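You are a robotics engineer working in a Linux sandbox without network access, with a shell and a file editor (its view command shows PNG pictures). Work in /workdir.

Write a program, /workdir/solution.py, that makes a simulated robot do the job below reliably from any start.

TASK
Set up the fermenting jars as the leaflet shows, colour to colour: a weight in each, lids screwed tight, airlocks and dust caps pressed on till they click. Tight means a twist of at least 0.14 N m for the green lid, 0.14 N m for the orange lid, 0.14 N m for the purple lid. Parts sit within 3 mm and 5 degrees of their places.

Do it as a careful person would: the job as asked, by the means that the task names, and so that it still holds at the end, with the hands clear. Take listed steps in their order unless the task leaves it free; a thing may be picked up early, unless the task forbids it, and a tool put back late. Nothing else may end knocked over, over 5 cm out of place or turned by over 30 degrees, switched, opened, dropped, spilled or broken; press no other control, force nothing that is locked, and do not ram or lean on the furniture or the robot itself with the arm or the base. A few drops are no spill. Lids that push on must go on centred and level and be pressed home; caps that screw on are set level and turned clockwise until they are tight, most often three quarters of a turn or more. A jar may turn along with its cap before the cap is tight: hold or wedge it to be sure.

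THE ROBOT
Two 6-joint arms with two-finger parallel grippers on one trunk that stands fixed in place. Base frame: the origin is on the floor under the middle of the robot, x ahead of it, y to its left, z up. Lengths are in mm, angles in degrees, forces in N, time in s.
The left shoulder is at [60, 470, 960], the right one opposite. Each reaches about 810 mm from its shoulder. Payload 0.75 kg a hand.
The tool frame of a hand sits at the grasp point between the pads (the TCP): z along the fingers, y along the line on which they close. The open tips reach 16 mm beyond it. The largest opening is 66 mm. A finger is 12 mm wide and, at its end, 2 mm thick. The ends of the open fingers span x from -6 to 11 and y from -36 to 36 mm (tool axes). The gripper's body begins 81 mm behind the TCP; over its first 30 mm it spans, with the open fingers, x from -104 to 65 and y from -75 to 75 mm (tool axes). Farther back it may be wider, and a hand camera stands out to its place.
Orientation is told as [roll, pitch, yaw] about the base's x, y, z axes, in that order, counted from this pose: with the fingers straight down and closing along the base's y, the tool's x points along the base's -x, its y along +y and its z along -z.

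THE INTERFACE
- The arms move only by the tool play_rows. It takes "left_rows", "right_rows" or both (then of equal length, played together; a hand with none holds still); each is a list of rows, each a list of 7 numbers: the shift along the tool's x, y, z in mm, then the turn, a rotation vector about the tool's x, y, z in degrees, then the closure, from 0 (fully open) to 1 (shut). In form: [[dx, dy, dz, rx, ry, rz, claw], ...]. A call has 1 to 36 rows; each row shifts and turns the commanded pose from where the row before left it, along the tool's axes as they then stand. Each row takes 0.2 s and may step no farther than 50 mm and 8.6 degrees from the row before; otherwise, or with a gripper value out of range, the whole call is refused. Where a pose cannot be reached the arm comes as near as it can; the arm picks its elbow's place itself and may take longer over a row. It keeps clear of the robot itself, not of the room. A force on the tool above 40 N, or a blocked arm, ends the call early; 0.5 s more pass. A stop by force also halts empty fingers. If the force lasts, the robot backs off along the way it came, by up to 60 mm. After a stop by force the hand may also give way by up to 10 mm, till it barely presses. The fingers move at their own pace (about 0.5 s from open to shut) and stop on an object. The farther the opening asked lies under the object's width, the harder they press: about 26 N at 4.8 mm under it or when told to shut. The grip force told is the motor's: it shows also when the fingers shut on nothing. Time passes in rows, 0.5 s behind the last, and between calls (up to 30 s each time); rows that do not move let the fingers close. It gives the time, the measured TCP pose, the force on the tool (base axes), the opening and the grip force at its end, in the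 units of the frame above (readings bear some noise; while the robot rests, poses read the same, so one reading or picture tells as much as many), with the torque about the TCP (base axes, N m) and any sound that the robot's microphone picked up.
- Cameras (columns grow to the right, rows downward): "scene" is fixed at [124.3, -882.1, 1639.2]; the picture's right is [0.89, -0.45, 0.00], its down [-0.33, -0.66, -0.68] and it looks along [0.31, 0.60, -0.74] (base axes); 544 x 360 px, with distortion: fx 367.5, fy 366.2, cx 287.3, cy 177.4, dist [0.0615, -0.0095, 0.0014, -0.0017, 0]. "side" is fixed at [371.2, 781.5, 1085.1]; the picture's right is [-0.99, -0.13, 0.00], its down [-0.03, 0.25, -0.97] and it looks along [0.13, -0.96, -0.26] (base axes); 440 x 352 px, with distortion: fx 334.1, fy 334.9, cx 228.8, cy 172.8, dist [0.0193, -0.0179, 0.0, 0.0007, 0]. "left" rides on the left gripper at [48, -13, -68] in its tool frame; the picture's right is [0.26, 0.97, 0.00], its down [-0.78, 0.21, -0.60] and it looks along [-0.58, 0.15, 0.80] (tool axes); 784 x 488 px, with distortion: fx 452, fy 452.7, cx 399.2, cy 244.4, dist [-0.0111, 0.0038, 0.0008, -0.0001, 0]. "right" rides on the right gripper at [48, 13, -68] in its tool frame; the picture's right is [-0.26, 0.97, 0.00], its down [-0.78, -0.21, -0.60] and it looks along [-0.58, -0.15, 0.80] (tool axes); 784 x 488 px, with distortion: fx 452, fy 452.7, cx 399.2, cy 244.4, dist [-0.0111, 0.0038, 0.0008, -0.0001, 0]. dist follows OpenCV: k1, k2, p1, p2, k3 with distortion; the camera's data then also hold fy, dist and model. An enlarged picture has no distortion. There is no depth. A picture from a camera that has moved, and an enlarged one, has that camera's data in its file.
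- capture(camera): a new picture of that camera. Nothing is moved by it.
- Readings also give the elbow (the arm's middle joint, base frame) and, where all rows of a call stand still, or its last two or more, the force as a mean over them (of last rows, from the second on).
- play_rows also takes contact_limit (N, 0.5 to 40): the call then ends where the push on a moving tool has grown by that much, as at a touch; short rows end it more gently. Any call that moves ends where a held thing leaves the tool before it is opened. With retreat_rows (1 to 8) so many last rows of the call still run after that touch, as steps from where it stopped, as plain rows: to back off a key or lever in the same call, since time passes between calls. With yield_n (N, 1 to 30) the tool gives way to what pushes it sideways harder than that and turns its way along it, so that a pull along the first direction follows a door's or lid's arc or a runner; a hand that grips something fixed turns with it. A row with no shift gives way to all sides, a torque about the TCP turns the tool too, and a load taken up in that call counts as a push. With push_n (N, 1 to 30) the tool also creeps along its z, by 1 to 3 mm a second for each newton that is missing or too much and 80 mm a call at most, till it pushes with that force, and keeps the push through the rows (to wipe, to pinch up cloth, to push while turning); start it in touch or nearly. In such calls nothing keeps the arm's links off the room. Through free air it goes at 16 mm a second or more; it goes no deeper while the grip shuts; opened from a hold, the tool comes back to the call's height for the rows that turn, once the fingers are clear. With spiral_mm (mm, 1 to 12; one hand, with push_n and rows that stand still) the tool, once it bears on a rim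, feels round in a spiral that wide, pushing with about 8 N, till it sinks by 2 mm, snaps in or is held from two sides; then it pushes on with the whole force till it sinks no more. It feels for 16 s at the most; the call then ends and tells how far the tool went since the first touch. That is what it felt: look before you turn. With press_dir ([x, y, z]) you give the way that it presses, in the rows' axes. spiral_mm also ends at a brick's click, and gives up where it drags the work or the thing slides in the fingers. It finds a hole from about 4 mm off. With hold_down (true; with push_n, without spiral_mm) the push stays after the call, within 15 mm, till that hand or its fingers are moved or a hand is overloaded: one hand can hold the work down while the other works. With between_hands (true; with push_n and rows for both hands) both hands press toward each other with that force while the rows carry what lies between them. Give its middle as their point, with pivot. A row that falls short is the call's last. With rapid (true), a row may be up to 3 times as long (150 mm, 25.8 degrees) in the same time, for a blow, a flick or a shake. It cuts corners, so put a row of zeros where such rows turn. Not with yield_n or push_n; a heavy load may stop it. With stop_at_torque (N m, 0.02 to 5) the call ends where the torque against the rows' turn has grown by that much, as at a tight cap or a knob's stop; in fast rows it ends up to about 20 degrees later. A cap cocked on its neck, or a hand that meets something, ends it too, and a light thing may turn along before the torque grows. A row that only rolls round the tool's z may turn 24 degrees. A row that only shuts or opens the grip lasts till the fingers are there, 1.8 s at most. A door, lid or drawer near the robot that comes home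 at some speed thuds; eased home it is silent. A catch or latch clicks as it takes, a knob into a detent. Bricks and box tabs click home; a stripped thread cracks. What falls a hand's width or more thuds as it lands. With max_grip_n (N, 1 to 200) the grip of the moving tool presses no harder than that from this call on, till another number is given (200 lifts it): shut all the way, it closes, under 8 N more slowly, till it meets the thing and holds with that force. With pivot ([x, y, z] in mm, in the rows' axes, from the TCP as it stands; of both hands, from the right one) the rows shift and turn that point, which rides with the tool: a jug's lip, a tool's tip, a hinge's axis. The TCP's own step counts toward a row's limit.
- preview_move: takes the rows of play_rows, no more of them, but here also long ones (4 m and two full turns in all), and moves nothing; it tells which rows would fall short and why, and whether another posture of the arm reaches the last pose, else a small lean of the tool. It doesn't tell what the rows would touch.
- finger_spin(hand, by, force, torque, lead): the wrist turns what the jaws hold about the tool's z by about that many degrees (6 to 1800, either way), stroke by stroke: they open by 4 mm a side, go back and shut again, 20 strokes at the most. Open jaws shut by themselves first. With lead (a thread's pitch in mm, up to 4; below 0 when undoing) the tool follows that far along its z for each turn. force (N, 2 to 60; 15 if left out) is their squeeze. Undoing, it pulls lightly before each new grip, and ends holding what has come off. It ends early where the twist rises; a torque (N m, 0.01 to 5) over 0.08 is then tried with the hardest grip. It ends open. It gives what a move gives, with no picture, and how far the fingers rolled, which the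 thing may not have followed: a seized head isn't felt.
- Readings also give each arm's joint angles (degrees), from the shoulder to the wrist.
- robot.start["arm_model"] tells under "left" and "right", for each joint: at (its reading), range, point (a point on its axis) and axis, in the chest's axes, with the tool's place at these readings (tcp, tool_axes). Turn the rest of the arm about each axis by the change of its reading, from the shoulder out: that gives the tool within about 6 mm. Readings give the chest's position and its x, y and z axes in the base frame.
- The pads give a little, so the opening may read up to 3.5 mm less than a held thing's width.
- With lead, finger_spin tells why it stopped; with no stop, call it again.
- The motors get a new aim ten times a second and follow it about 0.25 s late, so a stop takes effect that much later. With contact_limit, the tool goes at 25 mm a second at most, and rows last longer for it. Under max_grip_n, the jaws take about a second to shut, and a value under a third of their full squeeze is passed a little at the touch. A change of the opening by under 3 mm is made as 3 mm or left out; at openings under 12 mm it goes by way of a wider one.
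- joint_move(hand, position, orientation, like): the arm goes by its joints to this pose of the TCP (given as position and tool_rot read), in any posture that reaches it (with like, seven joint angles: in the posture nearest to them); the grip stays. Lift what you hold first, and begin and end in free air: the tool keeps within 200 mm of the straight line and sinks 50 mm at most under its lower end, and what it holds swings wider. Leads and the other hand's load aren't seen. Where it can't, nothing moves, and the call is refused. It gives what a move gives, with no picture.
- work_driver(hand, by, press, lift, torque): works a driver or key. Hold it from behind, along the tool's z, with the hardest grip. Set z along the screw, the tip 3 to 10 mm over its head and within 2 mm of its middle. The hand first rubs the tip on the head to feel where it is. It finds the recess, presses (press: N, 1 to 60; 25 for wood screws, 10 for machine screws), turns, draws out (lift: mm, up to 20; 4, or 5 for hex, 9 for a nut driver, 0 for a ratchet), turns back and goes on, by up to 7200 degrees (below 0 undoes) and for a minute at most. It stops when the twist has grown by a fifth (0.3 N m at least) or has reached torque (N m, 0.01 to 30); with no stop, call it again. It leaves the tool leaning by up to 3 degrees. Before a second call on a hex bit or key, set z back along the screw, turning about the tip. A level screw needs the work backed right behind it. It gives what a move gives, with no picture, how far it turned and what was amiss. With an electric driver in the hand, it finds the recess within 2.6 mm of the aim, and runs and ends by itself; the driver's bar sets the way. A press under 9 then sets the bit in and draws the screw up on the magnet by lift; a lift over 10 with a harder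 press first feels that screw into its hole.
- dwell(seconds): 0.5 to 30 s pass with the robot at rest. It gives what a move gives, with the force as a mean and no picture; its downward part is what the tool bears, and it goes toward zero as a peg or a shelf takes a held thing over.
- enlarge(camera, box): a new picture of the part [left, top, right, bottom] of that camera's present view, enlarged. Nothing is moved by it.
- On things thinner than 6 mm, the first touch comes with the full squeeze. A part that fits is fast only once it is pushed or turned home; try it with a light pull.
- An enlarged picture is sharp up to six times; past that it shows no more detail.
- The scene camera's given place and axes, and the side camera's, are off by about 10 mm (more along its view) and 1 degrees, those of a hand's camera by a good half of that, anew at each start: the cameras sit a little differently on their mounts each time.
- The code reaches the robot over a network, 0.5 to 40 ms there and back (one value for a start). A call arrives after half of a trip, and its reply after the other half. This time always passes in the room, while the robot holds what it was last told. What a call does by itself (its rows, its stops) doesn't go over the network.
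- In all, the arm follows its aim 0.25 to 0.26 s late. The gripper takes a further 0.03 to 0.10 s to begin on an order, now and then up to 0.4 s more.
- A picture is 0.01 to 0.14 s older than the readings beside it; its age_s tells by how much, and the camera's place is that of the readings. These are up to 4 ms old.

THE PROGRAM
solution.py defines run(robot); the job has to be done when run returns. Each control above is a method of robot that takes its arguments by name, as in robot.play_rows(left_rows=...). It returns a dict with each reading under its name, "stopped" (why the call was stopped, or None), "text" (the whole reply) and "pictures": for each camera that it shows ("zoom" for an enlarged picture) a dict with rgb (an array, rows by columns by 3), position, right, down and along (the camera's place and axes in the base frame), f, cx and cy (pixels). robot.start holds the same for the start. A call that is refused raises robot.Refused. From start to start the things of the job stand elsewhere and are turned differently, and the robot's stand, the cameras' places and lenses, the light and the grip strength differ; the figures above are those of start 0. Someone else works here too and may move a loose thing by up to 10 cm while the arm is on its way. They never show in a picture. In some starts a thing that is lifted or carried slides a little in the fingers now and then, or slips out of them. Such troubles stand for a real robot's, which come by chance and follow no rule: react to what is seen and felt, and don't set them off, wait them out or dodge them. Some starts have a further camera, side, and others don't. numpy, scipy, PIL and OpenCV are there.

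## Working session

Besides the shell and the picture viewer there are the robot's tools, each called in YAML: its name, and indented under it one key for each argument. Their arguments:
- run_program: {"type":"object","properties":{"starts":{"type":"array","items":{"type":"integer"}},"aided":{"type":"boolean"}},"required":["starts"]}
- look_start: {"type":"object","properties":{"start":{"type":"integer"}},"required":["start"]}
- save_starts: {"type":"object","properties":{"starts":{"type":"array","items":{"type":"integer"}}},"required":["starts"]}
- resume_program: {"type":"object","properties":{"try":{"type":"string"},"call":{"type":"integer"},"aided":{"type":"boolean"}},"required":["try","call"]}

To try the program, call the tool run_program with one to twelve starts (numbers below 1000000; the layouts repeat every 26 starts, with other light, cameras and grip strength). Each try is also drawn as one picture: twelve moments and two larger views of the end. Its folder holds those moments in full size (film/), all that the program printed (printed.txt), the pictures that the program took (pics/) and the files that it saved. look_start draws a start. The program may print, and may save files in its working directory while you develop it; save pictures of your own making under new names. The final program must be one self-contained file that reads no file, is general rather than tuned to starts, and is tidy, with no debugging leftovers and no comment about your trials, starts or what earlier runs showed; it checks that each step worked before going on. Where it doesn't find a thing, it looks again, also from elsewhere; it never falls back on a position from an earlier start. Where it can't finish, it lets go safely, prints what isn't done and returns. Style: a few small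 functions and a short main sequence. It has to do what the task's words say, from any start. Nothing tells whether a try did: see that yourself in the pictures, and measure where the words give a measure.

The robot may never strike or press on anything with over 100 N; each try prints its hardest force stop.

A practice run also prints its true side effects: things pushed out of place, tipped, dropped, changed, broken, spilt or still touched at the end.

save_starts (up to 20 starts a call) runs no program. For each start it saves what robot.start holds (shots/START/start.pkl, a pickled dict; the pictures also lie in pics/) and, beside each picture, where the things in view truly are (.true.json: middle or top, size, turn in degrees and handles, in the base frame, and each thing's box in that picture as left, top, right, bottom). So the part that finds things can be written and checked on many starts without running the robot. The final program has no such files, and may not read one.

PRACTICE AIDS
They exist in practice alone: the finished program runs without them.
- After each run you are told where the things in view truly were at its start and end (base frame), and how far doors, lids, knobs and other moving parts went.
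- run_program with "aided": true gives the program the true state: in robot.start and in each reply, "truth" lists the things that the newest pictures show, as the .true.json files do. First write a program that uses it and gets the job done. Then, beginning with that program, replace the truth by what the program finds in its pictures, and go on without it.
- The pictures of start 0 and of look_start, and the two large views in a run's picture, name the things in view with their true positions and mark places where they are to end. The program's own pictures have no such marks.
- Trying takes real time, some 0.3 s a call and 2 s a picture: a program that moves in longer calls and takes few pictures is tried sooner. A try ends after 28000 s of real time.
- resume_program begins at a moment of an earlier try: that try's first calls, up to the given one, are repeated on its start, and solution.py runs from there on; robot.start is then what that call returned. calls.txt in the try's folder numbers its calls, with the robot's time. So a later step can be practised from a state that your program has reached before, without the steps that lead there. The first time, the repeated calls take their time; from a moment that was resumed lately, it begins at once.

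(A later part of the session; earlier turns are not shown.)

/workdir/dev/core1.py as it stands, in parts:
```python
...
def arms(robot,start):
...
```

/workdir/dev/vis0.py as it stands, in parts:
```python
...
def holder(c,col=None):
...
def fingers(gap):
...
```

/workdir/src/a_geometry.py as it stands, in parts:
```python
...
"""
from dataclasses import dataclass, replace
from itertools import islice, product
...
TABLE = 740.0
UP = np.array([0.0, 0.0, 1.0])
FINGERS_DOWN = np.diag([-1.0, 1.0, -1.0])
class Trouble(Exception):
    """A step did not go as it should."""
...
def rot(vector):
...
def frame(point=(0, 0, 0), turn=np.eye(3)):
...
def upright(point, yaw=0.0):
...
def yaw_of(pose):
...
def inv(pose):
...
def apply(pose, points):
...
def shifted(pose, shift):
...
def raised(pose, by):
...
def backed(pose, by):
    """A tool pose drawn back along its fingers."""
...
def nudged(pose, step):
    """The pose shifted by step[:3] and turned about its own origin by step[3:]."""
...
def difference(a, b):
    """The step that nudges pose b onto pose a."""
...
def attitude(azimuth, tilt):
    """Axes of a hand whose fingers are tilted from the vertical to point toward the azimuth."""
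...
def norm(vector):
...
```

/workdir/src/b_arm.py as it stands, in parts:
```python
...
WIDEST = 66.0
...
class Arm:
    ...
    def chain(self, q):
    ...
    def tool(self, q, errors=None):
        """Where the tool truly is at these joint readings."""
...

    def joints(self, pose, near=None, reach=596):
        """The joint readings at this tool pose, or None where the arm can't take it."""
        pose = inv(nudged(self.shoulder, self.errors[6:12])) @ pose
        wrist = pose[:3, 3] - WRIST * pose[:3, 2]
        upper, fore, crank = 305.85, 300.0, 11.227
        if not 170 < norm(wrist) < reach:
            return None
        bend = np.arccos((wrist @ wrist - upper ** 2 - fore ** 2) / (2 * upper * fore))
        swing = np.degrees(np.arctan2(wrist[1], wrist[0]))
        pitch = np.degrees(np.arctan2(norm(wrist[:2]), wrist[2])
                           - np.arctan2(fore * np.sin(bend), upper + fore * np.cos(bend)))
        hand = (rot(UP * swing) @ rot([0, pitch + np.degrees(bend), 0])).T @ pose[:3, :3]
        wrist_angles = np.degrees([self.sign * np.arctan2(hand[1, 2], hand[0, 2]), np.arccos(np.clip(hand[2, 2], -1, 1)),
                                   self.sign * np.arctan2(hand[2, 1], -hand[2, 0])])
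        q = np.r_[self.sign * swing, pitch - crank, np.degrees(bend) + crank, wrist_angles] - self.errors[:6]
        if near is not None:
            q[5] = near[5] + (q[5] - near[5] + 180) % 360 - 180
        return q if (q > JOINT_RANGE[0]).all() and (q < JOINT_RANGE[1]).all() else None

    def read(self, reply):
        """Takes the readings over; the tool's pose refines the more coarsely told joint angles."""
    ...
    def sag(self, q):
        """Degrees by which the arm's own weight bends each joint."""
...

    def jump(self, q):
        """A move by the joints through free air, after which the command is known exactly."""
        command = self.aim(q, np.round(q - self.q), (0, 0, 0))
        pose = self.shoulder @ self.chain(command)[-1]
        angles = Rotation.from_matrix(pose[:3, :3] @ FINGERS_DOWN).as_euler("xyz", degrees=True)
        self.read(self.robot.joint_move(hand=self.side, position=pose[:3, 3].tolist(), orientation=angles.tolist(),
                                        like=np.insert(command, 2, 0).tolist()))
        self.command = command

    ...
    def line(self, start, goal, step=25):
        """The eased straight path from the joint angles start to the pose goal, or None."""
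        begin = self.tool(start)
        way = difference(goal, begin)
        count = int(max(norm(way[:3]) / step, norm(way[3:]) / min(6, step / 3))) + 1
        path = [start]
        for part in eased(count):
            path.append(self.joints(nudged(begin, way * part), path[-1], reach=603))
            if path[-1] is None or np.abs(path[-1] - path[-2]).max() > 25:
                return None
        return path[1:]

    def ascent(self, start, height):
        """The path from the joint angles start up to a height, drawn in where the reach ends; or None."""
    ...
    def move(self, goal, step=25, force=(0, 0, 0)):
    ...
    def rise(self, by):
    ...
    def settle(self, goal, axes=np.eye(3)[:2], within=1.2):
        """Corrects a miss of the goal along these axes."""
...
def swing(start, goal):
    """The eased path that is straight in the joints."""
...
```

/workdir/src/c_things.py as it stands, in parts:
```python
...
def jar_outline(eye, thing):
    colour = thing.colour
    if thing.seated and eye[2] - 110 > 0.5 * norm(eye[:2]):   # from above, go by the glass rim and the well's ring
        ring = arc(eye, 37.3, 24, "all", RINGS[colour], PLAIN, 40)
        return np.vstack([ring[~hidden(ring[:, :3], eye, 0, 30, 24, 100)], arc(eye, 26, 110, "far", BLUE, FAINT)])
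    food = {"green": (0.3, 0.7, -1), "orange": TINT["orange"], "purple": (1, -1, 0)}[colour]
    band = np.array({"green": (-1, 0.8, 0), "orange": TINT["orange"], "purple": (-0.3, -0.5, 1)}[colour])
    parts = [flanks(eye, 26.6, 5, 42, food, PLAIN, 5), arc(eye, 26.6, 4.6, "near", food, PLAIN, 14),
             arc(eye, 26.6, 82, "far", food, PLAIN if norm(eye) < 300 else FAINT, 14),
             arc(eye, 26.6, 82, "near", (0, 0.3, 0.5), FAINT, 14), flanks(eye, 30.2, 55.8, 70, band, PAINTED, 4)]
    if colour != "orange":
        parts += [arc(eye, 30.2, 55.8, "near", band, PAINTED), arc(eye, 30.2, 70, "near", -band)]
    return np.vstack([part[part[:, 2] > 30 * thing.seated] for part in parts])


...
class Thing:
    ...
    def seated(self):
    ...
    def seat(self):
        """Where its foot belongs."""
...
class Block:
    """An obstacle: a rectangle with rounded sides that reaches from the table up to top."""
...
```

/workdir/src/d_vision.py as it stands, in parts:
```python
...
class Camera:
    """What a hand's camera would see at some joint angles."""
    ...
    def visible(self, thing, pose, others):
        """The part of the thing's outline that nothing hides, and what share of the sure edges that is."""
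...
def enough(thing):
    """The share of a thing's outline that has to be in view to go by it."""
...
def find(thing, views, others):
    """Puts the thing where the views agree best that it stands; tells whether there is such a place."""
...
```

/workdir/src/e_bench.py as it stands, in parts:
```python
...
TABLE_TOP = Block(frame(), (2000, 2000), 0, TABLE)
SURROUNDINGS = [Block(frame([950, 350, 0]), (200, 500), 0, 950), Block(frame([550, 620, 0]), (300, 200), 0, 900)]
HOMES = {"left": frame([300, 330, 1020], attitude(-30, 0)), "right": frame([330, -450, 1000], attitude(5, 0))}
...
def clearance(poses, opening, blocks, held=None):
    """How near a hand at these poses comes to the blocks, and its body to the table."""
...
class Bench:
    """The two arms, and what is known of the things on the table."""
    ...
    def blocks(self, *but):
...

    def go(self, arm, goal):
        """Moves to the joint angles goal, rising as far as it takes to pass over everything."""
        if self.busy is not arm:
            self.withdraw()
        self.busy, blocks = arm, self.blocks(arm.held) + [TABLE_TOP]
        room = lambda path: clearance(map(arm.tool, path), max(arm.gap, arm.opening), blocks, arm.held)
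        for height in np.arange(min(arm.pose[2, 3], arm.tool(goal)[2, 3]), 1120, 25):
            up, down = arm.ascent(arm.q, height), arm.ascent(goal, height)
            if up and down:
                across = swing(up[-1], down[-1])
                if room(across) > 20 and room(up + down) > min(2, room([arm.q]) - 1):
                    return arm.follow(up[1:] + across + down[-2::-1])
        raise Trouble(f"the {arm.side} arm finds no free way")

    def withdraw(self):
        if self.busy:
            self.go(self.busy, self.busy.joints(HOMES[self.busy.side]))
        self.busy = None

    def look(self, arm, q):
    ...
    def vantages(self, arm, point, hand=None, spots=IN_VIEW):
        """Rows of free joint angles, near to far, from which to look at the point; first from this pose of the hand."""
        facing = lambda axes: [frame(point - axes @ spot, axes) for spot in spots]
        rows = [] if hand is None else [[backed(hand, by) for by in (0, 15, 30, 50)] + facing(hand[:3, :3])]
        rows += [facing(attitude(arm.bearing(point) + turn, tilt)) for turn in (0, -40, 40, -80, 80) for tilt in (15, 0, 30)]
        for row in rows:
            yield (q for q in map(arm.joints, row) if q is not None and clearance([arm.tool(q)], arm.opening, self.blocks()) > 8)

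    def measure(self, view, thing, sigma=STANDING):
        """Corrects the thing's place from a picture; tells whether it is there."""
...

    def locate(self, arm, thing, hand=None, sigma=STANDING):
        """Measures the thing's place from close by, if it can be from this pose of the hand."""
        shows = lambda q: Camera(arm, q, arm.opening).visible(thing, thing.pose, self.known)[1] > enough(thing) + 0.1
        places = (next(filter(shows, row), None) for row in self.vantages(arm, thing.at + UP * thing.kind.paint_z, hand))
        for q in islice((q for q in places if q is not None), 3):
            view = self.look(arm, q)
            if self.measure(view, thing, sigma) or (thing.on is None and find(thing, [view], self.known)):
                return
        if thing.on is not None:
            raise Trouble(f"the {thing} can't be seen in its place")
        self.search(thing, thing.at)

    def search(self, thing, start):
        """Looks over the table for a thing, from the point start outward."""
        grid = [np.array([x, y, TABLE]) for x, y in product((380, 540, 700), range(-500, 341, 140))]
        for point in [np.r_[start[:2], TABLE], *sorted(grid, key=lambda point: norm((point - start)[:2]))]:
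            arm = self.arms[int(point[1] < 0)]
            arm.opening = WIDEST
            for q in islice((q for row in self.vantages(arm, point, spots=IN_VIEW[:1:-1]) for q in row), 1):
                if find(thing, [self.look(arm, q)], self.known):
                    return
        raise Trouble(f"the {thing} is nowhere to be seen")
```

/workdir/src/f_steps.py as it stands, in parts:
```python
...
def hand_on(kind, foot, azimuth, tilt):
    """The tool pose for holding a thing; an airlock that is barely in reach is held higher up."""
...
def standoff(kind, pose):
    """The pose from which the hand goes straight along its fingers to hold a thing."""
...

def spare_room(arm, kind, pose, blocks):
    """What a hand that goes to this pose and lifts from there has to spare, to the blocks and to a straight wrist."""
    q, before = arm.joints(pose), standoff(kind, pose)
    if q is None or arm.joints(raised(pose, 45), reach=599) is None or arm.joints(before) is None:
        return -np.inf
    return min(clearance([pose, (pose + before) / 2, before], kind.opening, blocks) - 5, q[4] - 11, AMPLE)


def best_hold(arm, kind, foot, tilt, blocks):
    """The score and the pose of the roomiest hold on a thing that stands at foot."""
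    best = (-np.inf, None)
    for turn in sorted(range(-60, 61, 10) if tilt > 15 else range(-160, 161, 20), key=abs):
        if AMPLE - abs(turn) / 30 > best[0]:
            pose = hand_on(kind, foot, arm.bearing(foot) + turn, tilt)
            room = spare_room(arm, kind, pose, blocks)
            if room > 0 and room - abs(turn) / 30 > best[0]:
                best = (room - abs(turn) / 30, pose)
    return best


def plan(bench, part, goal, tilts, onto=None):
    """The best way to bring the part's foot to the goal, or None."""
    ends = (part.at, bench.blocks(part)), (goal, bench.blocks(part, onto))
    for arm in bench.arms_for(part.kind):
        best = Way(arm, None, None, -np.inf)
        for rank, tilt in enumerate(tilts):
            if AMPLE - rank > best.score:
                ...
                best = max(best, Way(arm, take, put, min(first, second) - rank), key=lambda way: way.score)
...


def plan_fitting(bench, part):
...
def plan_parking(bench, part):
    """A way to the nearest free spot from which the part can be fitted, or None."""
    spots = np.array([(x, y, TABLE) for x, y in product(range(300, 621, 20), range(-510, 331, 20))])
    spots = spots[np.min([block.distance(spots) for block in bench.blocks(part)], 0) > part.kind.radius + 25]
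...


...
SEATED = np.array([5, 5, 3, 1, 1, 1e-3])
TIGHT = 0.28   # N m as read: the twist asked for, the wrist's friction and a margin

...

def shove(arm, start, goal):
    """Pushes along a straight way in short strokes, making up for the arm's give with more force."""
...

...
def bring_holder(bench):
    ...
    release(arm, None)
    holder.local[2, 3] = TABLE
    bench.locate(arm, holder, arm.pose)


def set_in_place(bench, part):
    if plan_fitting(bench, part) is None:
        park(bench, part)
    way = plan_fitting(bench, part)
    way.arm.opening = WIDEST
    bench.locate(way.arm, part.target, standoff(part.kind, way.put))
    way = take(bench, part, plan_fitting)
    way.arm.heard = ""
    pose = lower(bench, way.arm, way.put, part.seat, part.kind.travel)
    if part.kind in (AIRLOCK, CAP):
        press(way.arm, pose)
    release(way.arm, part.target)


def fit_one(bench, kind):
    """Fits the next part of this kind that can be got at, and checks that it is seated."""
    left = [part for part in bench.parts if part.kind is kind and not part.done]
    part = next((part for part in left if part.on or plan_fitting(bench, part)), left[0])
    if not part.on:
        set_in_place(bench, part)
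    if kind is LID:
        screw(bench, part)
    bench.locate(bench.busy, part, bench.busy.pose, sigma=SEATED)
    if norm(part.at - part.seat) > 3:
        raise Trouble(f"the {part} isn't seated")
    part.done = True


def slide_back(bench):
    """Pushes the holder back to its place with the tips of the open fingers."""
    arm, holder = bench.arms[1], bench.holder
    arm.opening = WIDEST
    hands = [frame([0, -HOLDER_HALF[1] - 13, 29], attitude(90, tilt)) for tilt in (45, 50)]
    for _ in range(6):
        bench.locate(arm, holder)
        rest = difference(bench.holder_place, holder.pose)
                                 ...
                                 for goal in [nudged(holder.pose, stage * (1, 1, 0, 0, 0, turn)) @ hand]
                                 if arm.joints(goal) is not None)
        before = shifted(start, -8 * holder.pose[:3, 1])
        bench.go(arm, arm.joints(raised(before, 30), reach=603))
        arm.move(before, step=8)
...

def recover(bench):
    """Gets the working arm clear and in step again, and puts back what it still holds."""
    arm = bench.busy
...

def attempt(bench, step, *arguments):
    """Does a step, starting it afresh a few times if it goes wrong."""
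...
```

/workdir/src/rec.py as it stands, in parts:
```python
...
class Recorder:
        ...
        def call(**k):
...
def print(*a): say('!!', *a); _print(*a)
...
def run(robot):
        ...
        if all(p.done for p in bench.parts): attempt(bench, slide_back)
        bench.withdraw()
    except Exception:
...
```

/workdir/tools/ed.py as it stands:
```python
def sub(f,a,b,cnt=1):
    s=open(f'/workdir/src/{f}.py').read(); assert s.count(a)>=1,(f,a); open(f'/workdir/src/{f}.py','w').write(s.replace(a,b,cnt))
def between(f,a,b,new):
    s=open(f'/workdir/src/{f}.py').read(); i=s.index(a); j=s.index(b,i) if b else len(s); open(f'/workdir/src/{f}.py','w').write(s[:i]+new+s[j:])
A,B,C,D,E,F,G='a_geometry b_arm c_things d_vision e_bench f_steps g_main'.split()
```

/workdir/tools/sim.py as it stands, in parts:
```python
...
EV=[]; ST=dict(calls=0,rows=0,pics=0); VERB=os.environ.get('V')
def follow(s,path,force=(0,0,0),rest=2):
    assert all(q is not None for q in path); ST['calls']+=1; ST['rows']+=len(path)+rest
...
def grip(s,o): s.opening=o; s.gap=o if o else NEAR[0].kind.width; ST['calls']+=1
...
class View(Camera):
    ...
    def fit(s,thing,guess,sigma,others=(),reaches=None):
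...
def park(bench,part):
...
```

```bash
cd /workdir; cat > tools/scr2.py <<'E'
import sys,re,glob
for f in sorted(glob.glob(f'runs/{sys.argv[1]}*/log.txt')):
    rows=[]; lid=False; g0=None
    def flush():
        if rows:
            print(f.split('/')[1][9:],g0)
            for k,n in enumerate(('dz','F ','Mz','g ')): print('  ',n,' '.join(f'{r[k]:5}' for r in rows))
        rows.clear()
    for l in open(f):
        if l.startswith('=='): flush(); lid='fit_one lid' in l
        if not lid: continue
        m=re.search(r'p\[(.*?)\] +e\[(.*?)\] n\d+ f\[.*-(1\d|2\d)\.\] F(\S+) Mz(\S+) g(\S+)',l)
        if m: rows.append((round(float(m[1].split()[2])-g0[2],1),m[4],round(float(m[5])*100),m[6]))
        elif ' grip ' in l:
            flush(); m=re.search(r'p\[(.*?)\].* g(\S+)',l); g0=[float(v) for v in m[1].split()]+[m[2]]
    flush()
E
python3 tools/scr2.py 021 | head -120
```

```text
12 [371.3, 17.9, 868.9, '58.0']
   dz  -0.8  -3.1  -3.9  -4.4  -4.7  -4.9  -5.3  -5.8  -6.1  -6.3  -6.5  -7.2
   F  23    23    22    22    22    17    22    18    17    14    12    14   
   Mz   -17    14    15    14     4    10    12    12    14    15    12     9
   g  58.0  57.8  57.6  57.6  57.6  57.6  57.6  57.6  57.6  57.6  57.6  57.4 
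12 [372.6, 20.0, 862.3, '57.4']
   dz   0.0  -0.7  -1.0  -1.1  -1.3  -1.9  -2.2  -2.9  -3.1  -2.9  -3.0
   F  14    18    9     10    13    13    12    16    10    14    9    
   Mz   -19    14    12    12    15    12    12    24    18    32    45
   g  57.4  57.4  57.4  57.4  57.4  57.4  57.4  57.4  57.4  57.4  57.4 
12 [370.8, -77.0, 870.7, '57.6']
   dz  -0.2  -0.8  -1.3  -2.0  -2.6  -3.0  -3.4  -3.7  -4.1  -4.4  -4.8  -5.1
   F  16    24    27    27    29    26    29    26    26    21    21    18   
   Mz    14    10    21    19    12    14    13    10    14    18    13    12
   g  57.6  57.6  57.6  57.4  57.4  57.4  57.4  57.4  57.4  57.4  57.4  57.4 
12 [370.4, -78.1, 867.5, '57.8']
   dz  -0.4  -0.7  -1.1  -1.4  -1.8  -2.2  -2.4  -3.0  -3.1  -3.0
   F  21    23    19    20    22    24    17    17    15    13   
   Mz    -5    14    12    16    16    17    13    25    32    36
   g  57.8  57.8  57.8  57.8  57.8  57.8  57.8  57.8  57.8  57.8 
12 [369.1, -172.5, 870.0, '58.3']
   dz  -4.9  -5.2  -5.4  -5.7  -6.1  -6.4  -6.5  -6.7  -7.1  -7.5  -7.8  -8.1
   F  25    22    24    21    17    16    19    17    17    16    10    9    
   Mz   -10    15    11    15    14    16    12    15    10    15     9    10
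   g  57.6  57.6  57.6  57.6  57.6  57.6  57.6  57.6  57.6  57.6  57.6  57.6 
12 [367.1, -173.7, 859.8, '57.6']
   dz  -0.1  -0.3  -0.9  -1.2  -1.2  -1.3  -1.6  -1.8  -2.0  -2.1  -2.3  -2.4
   F  6     4     4     6     6     5     5     1     3     3     2     3    
   Mz     4    12    11     7    11    16    15    25    23    24    15    24
   g  57.6  57.6  57.6  57.6  57.6  57.6  57.6  57.6  57.6  57.4  57.4  57.4 
12 [365.1, -175.6, 858.8, '57.4']
   dz  -0.3   0.0  -0.1  -0.2   0.0   0.0  -0.1   0.0   0.0  -0.3  -0.4  -0.3
   F  15    5     6     5     3     3     4     6     5     5     3     6    
   Mz    17    25    18    22    30    25    27    36    24    20    15    30
   g  57.4  57.4  57.4  57.4  57.4  57.4  57.4  57.4  57.4  57.4  57.4  57.4 
12 [364.5, -177.8, 858.7, '57.6']
   dz  -0.2  -0.1   0.0   0.3   0.3   0.4   0.3
   F  16    10    1     4     4     4     4    
   Mz    -5    24    18    17    27    28    29
   g  57.6  57.6  57.4  57.4  57.4  57.4  57.4 
12 [366.3, -175.6, 862.0, '57.8']
   dz   0.1  -0.1   0.0
   F  21    14    13   
   Mz    15    47    38
   g  57.8  57.8  57.8 
50 [367.8, 16.1, 868.8, '58.8']
   dz  -6.7 -10.1 -10.4 -10.8 -11.2 -11.4 -11.9 -12.1 -12.7 -13.1 -13.5 -13.8
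   F  23    18    12    12    10    7     12    8     6     6     5     10   
   Mz   -14    11    14    12     8     8    12    11    13    12    11     8
   g  58.4  57.8  57.8  57.8  57.8  57.8  57.8  57.8  57.5  57.5  57.5  57.5 
50 [367.0, 12.6, 855.6, '57.5']
   dz  -0.3  -1.0  -1.3  -1.7  -2.0  -2.6  -2.2  -2.7  -2.8  -3.0  -3.3  -3.3
   F  16    16    9     10    8     12    8     13    12    12    17    11   
   Mz   -14    14    13    12    12    16    24    35    27    11    38    26
   g  57.5  57.5  57.5  57.3  57.3  57.3  57.3  57.3  57.3  57.3  57.3  57.3 
50 [366.1, 12.6, 852.0, '57.5']
   dz  -0.4  -0.2  -0.3
   F  13    6     8    
   Mz     7    31    42
   g  57.5  57.5  57.5 
50 [368.0, -79.1, 868.6, '59.2']
   dz   0.1  -1.0  -2.5  -2.9  -3.4  -4.1  -4.3  -4.7  -5.1  -5.6  -5.9  -6.0
   F  20    23    24    21    22    20    15    17    15    17    13    13   
   Mz     5    14    12    11    17    12    12    16    13    13    13    19
   g  59.2  59.2  59.2  59.2  59.2  59.2  59.2  59.2  59.2  59.2  59.2  59.2 
50 [366.4, -80.7, 861.7, '59.2']
   dz  -0.2  -0.6  -0.6  -0.9  -1.2  -1.6  -2.0  -2.1  -2.3  -2.4  -2.2  -2.2
   F  9     14    14    13    8     11    10    5     8     5     4     7    
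   Mz    -1    16     9    11    13    15    16    32    26    19    19    32
   g  59.2  59.2  59.2  59.2  59.2  59.2  59.2  59.2  59.2  59.2  59.2  59.2 
50 [365.5, -83.4, 860.7, '59.2']
   dz  -0.3  -0.7  -0.8
   F  17    15    6    
   Mz    -5    28    29
   g  59.2  59.2  59.2 
50 [362.8, -177.8, 867.5, '59.0']
   dz  -1.7  -3.2  -3.6  -4.0  -4.4  -4.8  -5.1  -5.2  -5.6  -5.9  -6.4  -6.9
   F  24    21    20    20    20    20    16    16    14    14    16    14   
   Mz   -10    12    14     8    11    13     8    13    12    17    11    11
   g  59.0  59.0  59.0  59.0  59.0  59.0  59.0  59.0  59.0  59.0  59.0  59.0 
50 [363.8, -177.7, 861.6, '59.0']
   dz  -0.4  -0.9  -1.1  -1.3  -1.8  -2.1  -2.5  -2.5  -2.8
   F  18    13    8     6     10    6     7     5     4    
   Mz    -3    12     5     7    16    10    16    34    28
   g  59.0  59.0  59.0  59.0  59.0  59.0  59.0  59.0  59.0 
6 [366.4, 20.1, 868.6, '58.1']
   dz  -0.1  -4.4  -4.8  -5.2  -5.5  -5.9  -6.1  -6.5  -6.8  -7.0  -7.6  -7.9
   F  24    24    18    20    14    21    15    22    11    22    11    14   
   Mz    -6    11    12    13    13    15    14    11    13     8    11    11
   g  58.1  57.3  57.3  57.3  57.3  57.3  57.3  57.3  57.3  57.3  57.3  57.3 
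6 [367.8, 22.0, 860.5, '57.3']
   dz   0.1  -0.2  -0.4  -0.6  -0.9  -1.8  -2.1  -2.2  -2.3
   F  14    12    10    10    11    12    13    10    7    
   Mz   -11    10    11    13    14     9    13    31    33
   g  57.3  57.3  57.3  57.3  57.3  57.3  57.3  57.3  57.3 
6 [364.6, -75.0, 869.4, '57.3']
   dz  -0.3  -0.6  -1.0  -1.4  -1.7  -1.9  -2.2  -2.8  -3.4  -3.8  -4.4  -4.6
   F  31    22    26    22    23    22    22    24    23    22    23    25   
   Mz    -7    15    12    16    12    15    14    11    14    12    13    16
   g  57.3  57.3  57.3  57.3  57.3  57.3  57.3  57.3  57.3  57.3  57.3  57.3 
6 [364.0, -76.2, 864.8, '57.3']
   dz   0.1  -0.2  -0.7  -0.9  -1.0  -1.3  -1.8  -1.7  -1.9
   F  17    18    19    10    16    10    17    10    12   
   Mz    -4    14    18     9    13    11    10    30    31
   g  57.3  57.3  57.3  57.3  57.3  57.3  57.3  57.3  57.3 
```

```bash
cd /workdir
cat > tmp/e1.py <<'E'
import sys; sys.path.insert(0,'tools')
from ed import *
sub(A,"from dataclasses import dataclass, replace","from contextlib import suppress\nfrom dataclasses import dataclass, replace")
sub(C,"eye[2] - 110 > 0.5 * norm(eye[:2])","eye[2] - 110 > 0.7 * norm(eye[:2])")
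# arm: refusals become Trouble
sub(B,'''    def jump(self, q):''','''    def call(self, control, **arguments):
        """Runs one of the robot's controls; raises Trouble where that is refused or ends early."""
        try:
            reply = control(**arguments)
        except self.robot.Refused as refusal:
            self.command = self.q + self.sag(self.q)
            raise Trouble(f"a move of the {self.side} arm was refused: {refusal}") from None
        self.read(reply)
        if reply["stopped"] or "approached as far" in reply["text"]:
            self.command = self.q + self.sag(self.q)
            raise Trouble(f"the {self.side} arm was stopped: {reply['stopped'] or 'out of reach'}")

    def jump(self, q):''')
between(B,'''        self.read(self.robot.joint_move(''','''    def follow(''','''        self.call(self.robot.joint_move, hand=self.side, position=pose[:3, 3].tolist(), orientation=angles.tolist(),
                  like=np.insert(command, 2, 0).tolist())
        self.command = command

    def play(self, commands):
        """Plays the joint commands as rows."""
        poses = [self.chain(q)[-1] for q in [self.command, *commands]]
        rows = [[*difference(inv(a) @ b, np.eye(4)).tolist(), 1 - self.opening / WIDEST] for a, b in zip(poses, poses[1:])]
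        for first in range(0, len(rows), 36):
            self.call(self.robot.play_rows, **{self.side + "_rows": rows[first:first + 36]})
        self.command = commands[-1]

''')
sub(B,"def joints(self, pose, near=None, reach=596):","def joints(self, pose, near=None, reach=603):")
sub(B,", path[-1], reach=603)",", path[-1])",9)
sub(E,"SURROUNDINGS = [Block(frame([950, 350, 0]), (200, 500), 0, 950), Block(frame([550, 620, 0]), (300, 200), 0, 900)]",
"SURROUNDINGS = [Block(frame(), (182, 700), 0, 834),   # the robot's trunk, and the cluttered parts of the table\n                Block(frame([950, 350, 0]), (200, 500), 0, 950), Block(frame([550, 620, 0]), (300, 200), 0, 900)]")
between(E,"    def go(self","    def withdraw",'''    def go(self, arm, goal):
        """Moves to the joint angles goal, rising as far as it takes to pass over everything."""
        if goal is None:
            raise Trouble(f"the {arm.side} arm doesn't reach")
        if self.busy is not arm:
            self.withdraw()
        self.busy, blocks = arm, self.blocks(arm.held) + [TABLE_TOP]
        room = lambda path: clearance(map(arm.tool, path), max(arm.gap, arm.opening), blocks, arm.held)
        for height in np.arange(min(arm.pose[2, 3], arm.tool(goal)[2, 3]), 1120, 25):
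            up, down = arm.ascent(arm.q, height), arm.ascent(goal, height)
            if up and down:
                across = swing(up[-1], down[-1])
                if room(across) > 20 and room(up + down) > min(2, room([arm.q, goal]) - 1):
                    arm.follow(up[1:] + across + down[-2::-1])
                    return arm.jump(arm.q)
        raise Trouble(f"the {arm.side} arm finds no free way")

''')
sub(E,"yield (q for q in map(arm.joints, row) if q is not None and clearance([arm.tool(q)], arm.opening, self.blocks()) > 8)",
      "places = (arm.joints(pose, reach=600) for pose in row)\n            yield (q for q in places if q is not None and clearance([arm.tool(q)], arm.opening, self.blocks()) > 8)")
between(E,"    def locate(","    def search(",'''    def locate(self, arm, thing, hand=None, sigma=STANDING):
        """Measures the thing's place from close by, if it can be from this pose of the hand.

        A loose thing is searched for. For a seated one that isn't made out, the holder is measured instead.
        """
        shows = lambda q: Camera(arm, q, arm.opening).visible(thing, thing.pose, self.known)[1] > enough(thing) + 0.1
        places = (next(filter(shows, row), None) for row in self.vantages(arm, thing.at + UP * thing.kind.paint_z, hand))
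        for q in islice((q for q in places if q is not None), 3):
            view = self.look(arm, q)
            if self.measure(view, thing, sigma) or (thing.on is None and find(thing, [view], self.known)):
                return
        if thing.seated:
            self.locate(arm, self.holder)
        else:
            self.search(thing, thing.at)

''')
between(F,"def spare_room(","def best_hold(",'''def spare_room(arm, kind, pose, blocks):
    """What a hand that goes to this pose and lifts from there has to spare, to the blocks and to a straight wrist."""
    q, before = arm.joints(pose, reach=596), standoff(kind, pose)
    if q is None or arm.joints(raised(pose, 45), reach=599) is None or arm.joints(before, reach=596) is None:
        return -np.inf
    return min(clearance([pose, (pose + before) / 2, before], kind.opening, blocks) - 5, q[4] - 11, AMPLE)


''')
sub(F,"ends = (part.at, bench.blocks(part)), (goal, bench.blocks(part, onto))","ends = (part.at, bench.blocks(part, part.on)), (goal, bench.blocks(part, onto))")
sub(F,"product(range(300, 621, 20)","product(range(320, 621, 20)")
between(F,"TIGHT = 0.28","def shove(",'''TIGHT = 0.27   # N m as read: the twist asked for, the wrist's friction and a margin


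def check_grip(arm):
    if arm.gap < 4:
        raise Trouble(f"the {arm.held} isn't in the fingers")


def reachable(arm, poses, near=None):
    """The first of the poses that the arm can take."""
    for pose in poses:
        if arm.joints(pose, near) is not None:
            return pose
    raise Trouble(f"the {arm.side} arm doesn't reach")


def clear_of(arm, kind, pose):
    """The standoff, or as much of it as the arm reaches."""
    return reachable(arm, np.linspace(standoff(kind, pose), pose, 9)[:5])


def grasp(bench, arm, thing, pose, roll=None):
    """Goes to a thing along the fingers and closes them on it."""
    before = clear_of(arm, thing.kind, pose)
    if roll is not None or norm(difference(arm.pose, before)) > 8 or abs(arm.gap - thing.kind.opening) > 3:
        arm.opening = thing.kind.opening
        bench.go(arm, arm.joints(before, roll))
    arm.settle(before, pose[:3, 1:2].T, within=1.5)
    arm.move(pose, step=8)
    if norm((arm.pose - pose)[:3, 3]) > 7:
        raise Trouble(f"the fingers are held up on their way to the {thing}")
    arm.settle(pose, np.eye(3), within=2.5)
    arm.grip(0)
    if abs(arm.gap - thing.kind.width) > 4.5:
        arm.grip(thing.kind.opening)
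        raise Trouble(f"the fingers don't hold the {thing} as they should")
    arm.held, arm.took, thing.origin = thing, pose, replace(thing)
    across = arm.pose[:3, 1]
    centred = upright(thing.at + across * (across @ (arm.pose[:3, 3] - thing.at)), np.degrees(np.arctan2(-across[0], across[1])))
    thing.put(thing.pose if thing.kind is HOLDER else centred, arm)


def take(bench, thing, planner):
    """Looks where the thing is now, takes it in the way that the planner gives, and lifts it."""
    for _ in range(4):
        way, before = planner(bench, thing), thing.pose
        if way is None:
            raise Trouble(f"there is no way to take the {thing}")
        way.arm.opening = thing.kind.opening
        bench.locate(way.arm, thing, standoff(thing.kind, way.take))
        if norm(difference(thing.pose, before)) < 5:
            pose = thing.pose @ inv(before) @ way.take
            grasp(bench, way.arm, thing, pose)
            way.arm.load = thing.kind.weight
            way.arm.move(reachable(way.arm, [raised(pose, by) for by in (40, 30)]), step=8)
            check_grip(way.arm)
            return way
    raise Trouble(f"the {thing} isn't seen at one place")


def holding(arm, pose, foot, headroom):
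    """The tool pose, turned about as the given one, at which the held thing stands at foot, as upright as can be."""
    lean = np.degrees(np.cross((pose @ arm.held.local)[:3, 2], UP))
    turns = [rot(lean * part) @ pose[:3, :3] for part in (1, 0.7, 0.4, 0)]
    return raised(reachable(arm, [frame(foot + UP * headroom - axes @ arm.held.local[:3, 3], axes) for axes in turns]), -headroom)


def measure_held(arm):
    """Corrects from a picture how the thing lies in the fingers, where it may have slid down."""
    check_grip(arm)
    view, thing = View(arm), arm.held
    matches = [view.fit(thing, raised(thing.pose, -slid), IN_HAND, reaches=(12, 8, 5, 3, 2)) for slid in (0, 5, 10)]
    best = max(matches, key=lambda match: match.quality + 0.1 * (match is matches[0]))
    if best.quality > GOOD:
        thing.put(best.pose, arm)


def lower(bench, arm, pose, foot, travel):
    """Lowers the held thing into its seat at foot, trying round about if it catches; gives the tool pose for the seat."""
    thing = arm.held
    bench.go(arm, arm.joints(reachable(arm, [raised(pose, travel + by) for by in (18, 14, 10)])))
    for n in range(15):
        if n % 5 == 0:
            measure_held(arm)
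            pose = holding(arm, pose, foot, travel + 12)
        aim = shifted(pose, rot(UP * 137.5 * n)[0] * min(n, 1.3 + n / 7))
        arm.move(raised(aim, travel + 4), step=8)
        arm.settle(raised(aim, travel + 4))
        arm.move(raised(aim, max(travel - 9, 0)), step=4)
        if thing.at[2] - foot[2] < max(travel - 5, 4):
            pose, arm.load = frame([*arm.pose[:2, 3], pose[2, 3]], pose[:3, :3]), 0
            arm.move(pose, step=5, force=-UP)
            check_grip(arm)
            return pose
        arm.move(raised(aim, travel + 6), step=8)
    raise Trouble(f"the {thing} doesn't go in")


def press(arm, pose):
    """Presses the held part, harder and harder, till it clicks."""
    for force in (6, 11, 16, 22, 27, 32):
        if "snap" not in arm.heard:
            arm.move(raised(pose, max(0, arm.pose[2, 3] - pose[2, 3] - 2)), force=-force * UP)
    if "snap" not in arm.heard:
        raise Trouble(f"the {arm.held} didn't click")


def release(arm, on):
    """Takes the push off, lets the held thing go where it stands and draws the hand back."""
    thing, arm.load = arm.held, 0
    arm.follow([arm.q], rest=1)
    thing.put(upright([*thing.at[:2], thing.kind.home_z if on else thing.kind.rest_z], yaw_of(thing.pose)), on)
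    arm.held = None
    arm.grip(thing.kind.opening)
    arm.move(clear_of(arm, thing.kind, arm.pose), step=12)


def stroke(bench, arm, lid, height):
    """Turns the lid, which is so far from home, by most of a turn or till it is tight; tells whether it is.

    Pressing down keeps the jar from turning along.
    """
    hand = lambda rise: reachable(arm, [hand_on(LID, np.r_[lid.at[:2], LID.home_z + rise], 0, 0)])
    q = np.r_[arm.joints(hand(height))[:5], -165]
    grasp(bench, arm, lid, arm.tool(q), q)
    hard, centre, lowest = 0, arm.pose[:2, 3], hand(-1)[2, 3]
    while q[5] < 160 and hard < 2:
        pose = frame([*centre, max(arm.pose[2, 3] - 0.3, lowest)], FINGERS_DOWN)
        q = np.r_[arm.joints(pose)[:5], q[5] + 30]
        arm.follow([q], force=-(18 if height < 4 else 12) * UP)
        hard += arm.twist > TIGHT
    release(arm, lid.target)
    return hard >= 2


def screw(bench, lid):
    if not any(stroke(bench, bench.arms[1], lid, height) for height in (7, 3, 1, 1)):
        raise Trouble(f"the {lid} doesn't get tight")


''')
sub(F,"    holder.local[2, 3] = TABLE\n","")
between(F,"def set_in_place(","def slide_back(",'''def set_in_place(bench, part):
    """Takes the part, lowers it into its seat and presses it home if it is one that clicks."""
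    if plan_fitting(bench, part) is None:
        park(bench, part)
    way = plan_fitting(bench, part)
    if way is None:
        raise Trouble(f"there is no way to fit the {part}")
    way.arm.opening = WIDEST
    bench.locate(way.arm, part.target, standoff(part.kind, way.put))
    way = take(bench, part, plan_fitting)
    way.arm.heard = ""
    pose = lower(bench, way.arm, way.put, part.seat, part.kind.travel)
    try:
        if part.kind in (AIRLOCK, CAP):
            press(way.arm, pose)
    finally:
        release(way.arm, part.target)


def fit_one(bench, kind):
    """Fits the next part of this kind that can be got at, and checks that it is seated."""
    left = [part for part in bench.parts if part.kind is kind and not part.done]
    part = next((part for part in left if part.seated or plan_fitting(bench, part)), left[0])
    if not (part.seated and kind is LID):
        set_in_place(bench, part)
    if kind is LID:
        screw(bench, part)
    if kind in (JAR, WEIGHT, LID):
        bench.locate(bench.busy, part, bench.busy.pose, sigma=SEATED)
        if part.at[2] > max(part.seat[2], kind.home_z) + 3.5 or norm((part.at - part.seat)[:2]) > 6:
            raise Trouble(f"the {part} isn't seated")
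    part.done = True


''')
sub(F,"arm.joints(raised(before, 30), reach=603)","arm.joints(raised(before, 30))")
sub(F,"if arm.joints(goal) is not None)","if arm.joints(goal, reach=598) is not None)")
between(F,"def recover(","def attempt(",'''def put_back(bench, arm):
    """Puts the held thing where it was taken, or else straight down."""
    origin = arm.held.origin
    try:
        lower(bench, arm, arm.took, origin.at, 15)
    except Trouble:
        arm.load, height = 0, np.inf
        while arm.pose[2, 3] < height - 3:
            height = arm.pose[2, 3]
            arm.move(raised(arm.pose, -7), step=4)
    release(arm, origin.on)


def recover(bench):
    """Gets the working arm clear and in step again, with empty fingers."""
    arm = bench.busy or bench.arms[0]
    thing = arm.held
    if thing and arm.gap < 4:
        thing.put(upright([*thing.at[:2], thing.kind.rest_z], yaw_of(thing.pose)), None)
        arm.held, arm.load, arm.opening = None, 0, thing.kind.opening
    elif thing and thing.kind is LID and thing.origin.seated:
        release(arm, thing.target)
    with suppress(Trouble):
        arm.rise(60)
    arm.jump(arm.q)
    if arm.held:
        put_back(bench, arm)


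''')
sub(F,'''            recover(bench)
''','''            with suppress(Trouble):
                recover(bench)
''')
sub(G,"    bench.withdraw()","    with suppress(Trouble):\n        attempt(bench, Bench.withdraw)")
E
python3 tmp/e1.py; grep -n "joints(" src/[b-g]*.py | grep -v "def " | cut -c1-170; cat tools/sim.py
```

```text
src/b_arm.py:156:            path.append(self.joints(nudged(begin, way * part), path[-1]))
src/b_arm.py:169:            path.append(self.joints(shifted(pose, inward), path[-1]))
src/e_bench.py:82:            self.go(self.busy, self.busy.joints(HOMES[self.busy.side]))
src/e_bench.py:92:            arm.jump(arm.joints(HOMES[arm.side]))
src/e_bench.py:93:        views = [self.look(arm, arm.joints(frame(row[:3], attitude(*row[3:]))))
src/e_bench.py:110:            places = (arm.joints(pose, reach=600) for pose in row)
src/f_steps.py:34:    q, before = arm.joints(pose, reach=596), standoff(kind, pose)
src/f_steps.py:35:    if q is None or arm.joints(raised(pose, 45), reach=599) is None or arm.joints(before, reach=596) is None:
src/f_steps.py:116:        if arm.joints(pose, near) is not None:
src/f_steps.py:131:        bench.go(arm, arm.joints(before, roll))
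src/f_steps.py:185:    bench.go(arm, arm.joints(reachable(arm, [raised(pose, travel + by) for by in (18, 14, 10)])))
src/f_steps.py:228:    q = np.r_[arm.joints(hand(height))[:5], -165]
src/f_steps.py:233:        q = np.r_[arm.joints(pose)[:5], q[5] + 30]
src/f_steps.py:337:                                 if arm.joints(goal, reach=598) is not None)
src/f_steps.py:339:        bench.go(arm, arm.joints(raised(before, 30)))
# kinematic dry run of the whole program on the true layouts: no robot, no vision
import sys,types,time,pickle,copy; sys.path.insert(0,'/workdir/tools')
import os; os.environ['SRC']='a_geometry b_arm c_things d_vision e_bench f_steps'
exec(open('/workdir/tools/offl.py').read())
from layouts import layout
START=pickle.load(open('/workdir/shots/0/start.pkl','rb'))
EV=[]; ST=dict(calls=0,rows=0,pics=0); VERB=os.environ.get('V')
def follow(s,path,force=(0,0,0),rest=2):
    assert all(q is not None for q in path); ST['calls']+=1; ST['rows']+=len(path)+rest
    if len(path): s.q=np.array(path[-1])
    if s.opening: s.gap=s.opening
    s.twist=0.3 if s.q[5]>-100 else 0
    if force[2]<-10: s.heard='snap'
def jump(s,q): s.q=q
NEAR=[None]
def grip(s,o): s.opening=o; s.gap=o if o else NEAR[0].kind.width; ST['calls']+=1
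Arm.follow,Arm.jump,Arm.grip=follow,jump,grip
_grasp=grasp
def desc(arm,pose): return f"{arm.side[0]} t{np.degrees(np.arccos(np.clip(-pose[2,2],-1,1))):.0f} a{(np.degrees(np.arctan2(-pose[0,1],-pose[1,1]))*-1+180-arm.bearing(pose[:3,3])+180)%360-180:.0f}"
def grasp(bench,arm,thing,pose,roll=None):
    NEAR[0]=thing; _grasp(bench,arm,thing,pose,roll)
    if arm.side!=thing.kind.side: EV.append(f'{thing} by {arm.side}')
    if VERB: print('  grasp',thing,thing.at,desc(arm,pose),arm.q.round())
_release=release
def release(arm,on):
    if VERB: print('    release',arm.held.at,desc(arm,arm.pose),arm.q.round())
    _release(arm,on)
class View(Camera):
    def __init__(s,arm): super().__init__(arm,arm.q,arm.gap); ST['pics']+=1
    def fit(s,thing,guess,sigma,others=(),reaches=None):
        if VERB: print('     see',thing,round(s.visible(thing,guess,others)[1],2),desc(s.arm,s.arm.pose),round(norm(s.pose[:3,3]-guess[:3,3])))
        return Match(guess,1.)
_park=park
def park(bench,part):
    a=part.at; _park(bench,part); EV.append(f'park {part.colour[0]}{part.kind.name[0]} {norm(part.at-a):.0f}')
def setup(i,jit=None):
    b=Bench(types.SimpleNamespace(start=START)); T=[true_thing(t) for t in layout(i)]
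    for th in [b.holder]+b.parts:
        t=next(t for t in T if t.kind is th.kind and (t.colour==th.colour or t.kind is HOLDER)); T.remove(t); th.local=t.local
    for a in b.arms: a.q=a.joints(HOMES[a.side]); a.gap=66
    rack=[t.at for t in b.parts if t.kind is AIRLOCK]; al=rack[2]-rack[1]
    b.fixtures.append(Block(upright(np.mean(rack,0),np.degrees(np.arctan2(al[1],al[0]))),(98,22),0,761)); return b
def dry(i):
    b=setup(i); EV.clear(); ST.update(calls=0,rows=0,pics=0); t0=time.time(); place=b.holder.pose; w='?'
    try:
        w='clear'; clear_work_place(b)
        w='bring'; bring_holder(b); EV.append(f'holder w{HOLDER.width} {b.busy.side}')
        for p in b.parts: w=f'fit {p}'; fit_one(b,p.kind)
        w='slide'; slide_back(b); b.withdraw(); res='ok'
    except Exception as e:
        res=f'FAIL {w}: {e!r}'
        if VERB: raise
    print(i,res,f'{time.time()-t0:.0f}s',ST,EV,flush=True)
if __name__=='__main__':
    for i in (map(int,sys.argv[1:]) if sys.argv[1:] else range(26)): dry(i)
```

```bash
cd /workdir; cat > tmp/e2.py <<'E'
import sys; sys.path.insert(0,'tools')
from ed import *
sub(B,'''            self.command = self.q + self.sag(self.q)
            raise Trouble(f"a move''','''            raise Trouble(f"a move''')
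sub(B,'''rows[first:first + 36]})
        self.command = commands[-1]''','''rows[first:first + 36]})
            self.command = commands[:first + 36][-1]''')
between(F,'''    hand = lambda rise''','''        hard += ''','''    def joints(rise, roll):
        return np.r_[arm.joints(reachable(arm, [hand_on(LID, np.r_[lid.seat[:2], LID.home_z + rise], 0, 0)]))[:5], roll]

    q, hard = joints(height, -165), 0
    grasp(bench, arm, lid, arm.tool(q), q)
    while q[5] < 160 and hard < 2:
        q = joints(max(apply(arm.pose, PAD)[2] - LID.grip_z - LID.home_z - 0.3, -1), q[5] + 30)
        arm.follow([q], force=-(18 if height < 4 else 12) * UP)
''')
sub(F,'''def reachable(arm, poses, near=None):''','''def reachable(arm, poses):''')
sub(F,"if arm.joints(pose, near) is not None:","if arm.joints(pose) is not None:")
between(F,"def slide_back(","def put_back(",'''def plan_push(arm, holder, rest):
    """How the hand lies against the holder, and where it goes, for the next stage of the rest of the holder's way."""
    stage = rest * min(1, 90 / rest[0])
    for turn, tilt in product((1, 0.5, 0, -1), (45, 50)):
        hand = frame([0, -HOLDER_HALF[1] - 13, 29], attitude(90, tilt))
        goal = nudged(holder.pose, stage * (1, 1, 0, 0, 0, turn)) @ hand
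        if arm.joints(goal, reach=598) is not None:
            return hand, goal
    raise Trouble("the holder can't be pushed on")


def slide_back(bench):
    """Pushes the holder back to its place with the tips of the open fingers."""
    arm, holder = bench.arms[1], bench.holder
    arm.opening = WIDEST
    for _ in range(6):
        bench.locate(arm, holder)
        rest = difference(bench.holder_place, holder.pose)
        if rest[0] < 15:
            break
        hand, goal = plan_push(arm, holder, rest)
        before = shifted(holder.pose @ hand, -8 * holder.pose[:3, 1])
        bench.go(arm, arm.joints(raised(before, 30)))
        arm.move(before, step=8)
        shove(arm, holder.pose @ hand, goal)
        holder.put(upright(np.r_[(arm.pose @ inv(hand))[:2, 3], TABLE], yaw_of(goal @ inv(hand))), None)
        arm.move(backed(arm.pose, 25), step=12)
    if norm(rest[:2]) > 40 or abs(rest[5]) > 25:
        raise Trouble("the holder is not back in its place")


''')
E
python3 tmp/e2.py; sed -i 's/    s.twist=0.3 if s.q\[5\]>-100 else 0/    s.twist=0.3 if s.q[5]>-100 and force[2]<-15 else 0/' tools/sim.py; cat tools/simall.sh; time bash tools/simall.sh 2>&1 | cut -c1-210
```

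```text
cd /workdir; (python3 tools/sim.py $(seq 0 12) > tmp/a.txt 2>&1 &  python3 tools/sim.py $(seq 13 25) > tmp/b.txt 2>&1; wait); cat tmp/a.txt tmp/b.txt
0 ok 26s {'calls': 372, 'rows': 2953, 'pics': 66} ['park ww 42', 'park pd 21', 'park od 100', 'holder w16 right']
1 ok 20s {'calls': 378, 'rows': 2830, 'pics': 68} ['park ww 21', 'park ww 20', 'park ww 34', 'park pl 28', 'holder w16 right', 'weight for the green jar by left']
2 ok 16s {'calls': 356, 'rows': 2801, 'pics': 64} ['park pd 69', 'park od 48', 'holder w16 right']
3 ok 18s {'calls': 370, 'rows': 2866, 'pics': 66} ['park ww 24', 'park ww 32', 'park od 54', 'holder w16 right']
4 ok 16s {'calls': 371, 'rows': 2819, 'pics': 66} ['park ww 125', 'park pl 36', 'park od 67', 'holder w16 right']
5 ok 26s {'calls': 356, 'rows': 2776, 'pics': 64} ['park ww 37', 'park od 108', 'holder w16 right']
6 ok 21s {'calls': 374, 'rows': 2961, 'pics': 66} ['park pl 42', 'park pd 38', 'park od 115', 'holder w33 right']
7 ok 36s {'calls': 368, 'rows': 2940, 'pics': 66} ['park ww 17', 'park ww 40', 'park od 120', 'holder w16 right']
8 ok 28s {'calls': 368, 'rows': 2946, 'pics': 66} ['park ww 6', 'park pl 36', 'park od 176', 'holder w16 right']
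9 ok 22s {'calls': 348, 'rows': 2825, 'pics': 62} ['park pl 60', 'holder w16 right', 'weight for the green jar by left']
10 ok 21s {'calls': 349, 'rows': 2762, 'pics': 62} ['park ww 44', 'holder w16 right', 'weight for the green jar by left']
11 ok 27s {'calls': 372, 'rows': 2900, 'pics': 66} ['park ww 93', 'park pd 55', 'park od 90', 'holder w16 right']
12 ok 16s {'calls': 334, 'rows': 2677, 'pics': 60} ['holder w16 right', 'weight for the green jar by left']
13 ok 25s {'calls': 371, 'rows': 2773, 'pics': 66} ['park ww 30', 'park pl 37', 'park od 86', 'holder w16 right']
14 ok 20s {'calls': 357, 'rows': 2737, 'pics': 64} ['park ww 25', 'park pl 72', 'holder w33 right', 'weight for the green jar by left']
15 ok 18s {'calls': 372, 'rows': 2956, 'pics': 66} ['park ww 40', 'park od 57', 'park gd 36', 'holder w16 right']
16 ok 25s {'calls': 382, 'rows': 3008, 'pics': 68} ['park ww 21', 'park ww 17', 'park pd 72', 'park od 24', 'holder w33 right']
17 ok 19s {'calls': 374, 'rows': 2891, 'pics': 66} ['park ww 17', 'park pd 25', 'park gd 16', 'holder w16 right']
18 ok 22s {'calls': 369, 'rows': 2813, 'pics': 66} ['park ww 15', 'park ww 42', 'park pl 77', 'holder w16 right', 'weight for the green jar by left']
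19 ok 23s {'calls': 358, 'rows': 2831, 'pics': 64} ['park ww 85', 'park od 32', 'holder w16 right']
20 ok 21s {'calls': 366, 'rows': 2804, 'pics': 66} ['park ww 38', 'park ww 17', 'park pl 96', 'holder w16 right', 'weight for the green jar by left']
21 ok 27s {'calls': 357, 'rows': 2812, 'pics': 64} ['park pd 50', 'park od 133', 'holder w16 right']
22 ok 28s {'calls': 374, 'rows': 2896, 'pics': 66} ['park ww 12', 'park pd 12', 'park od 127', 'holder w16 right']
23 ok 24s {'calls': 359, 'rows': 2808, 'pics': 64} ['park ww 66', 'park pl 123', 'holder w16 right']
24 ok 25s {'calls': 371, 'rows': 2865, 'pics': 67} ['park ww 21', 'park ww 31', 'park pd 152', 'park od 28', 'holder w16 right']
25 ok 18s {'calls': 391, 'rows': 2929, 'pics': 70} ['park ww 19', 'park ww 20', 'park ww 30', 'park od 32', 'park gd 18', 'holder w16 right']
real	4m56.882s
user	8m44.530s
sys	0m1.684s
```

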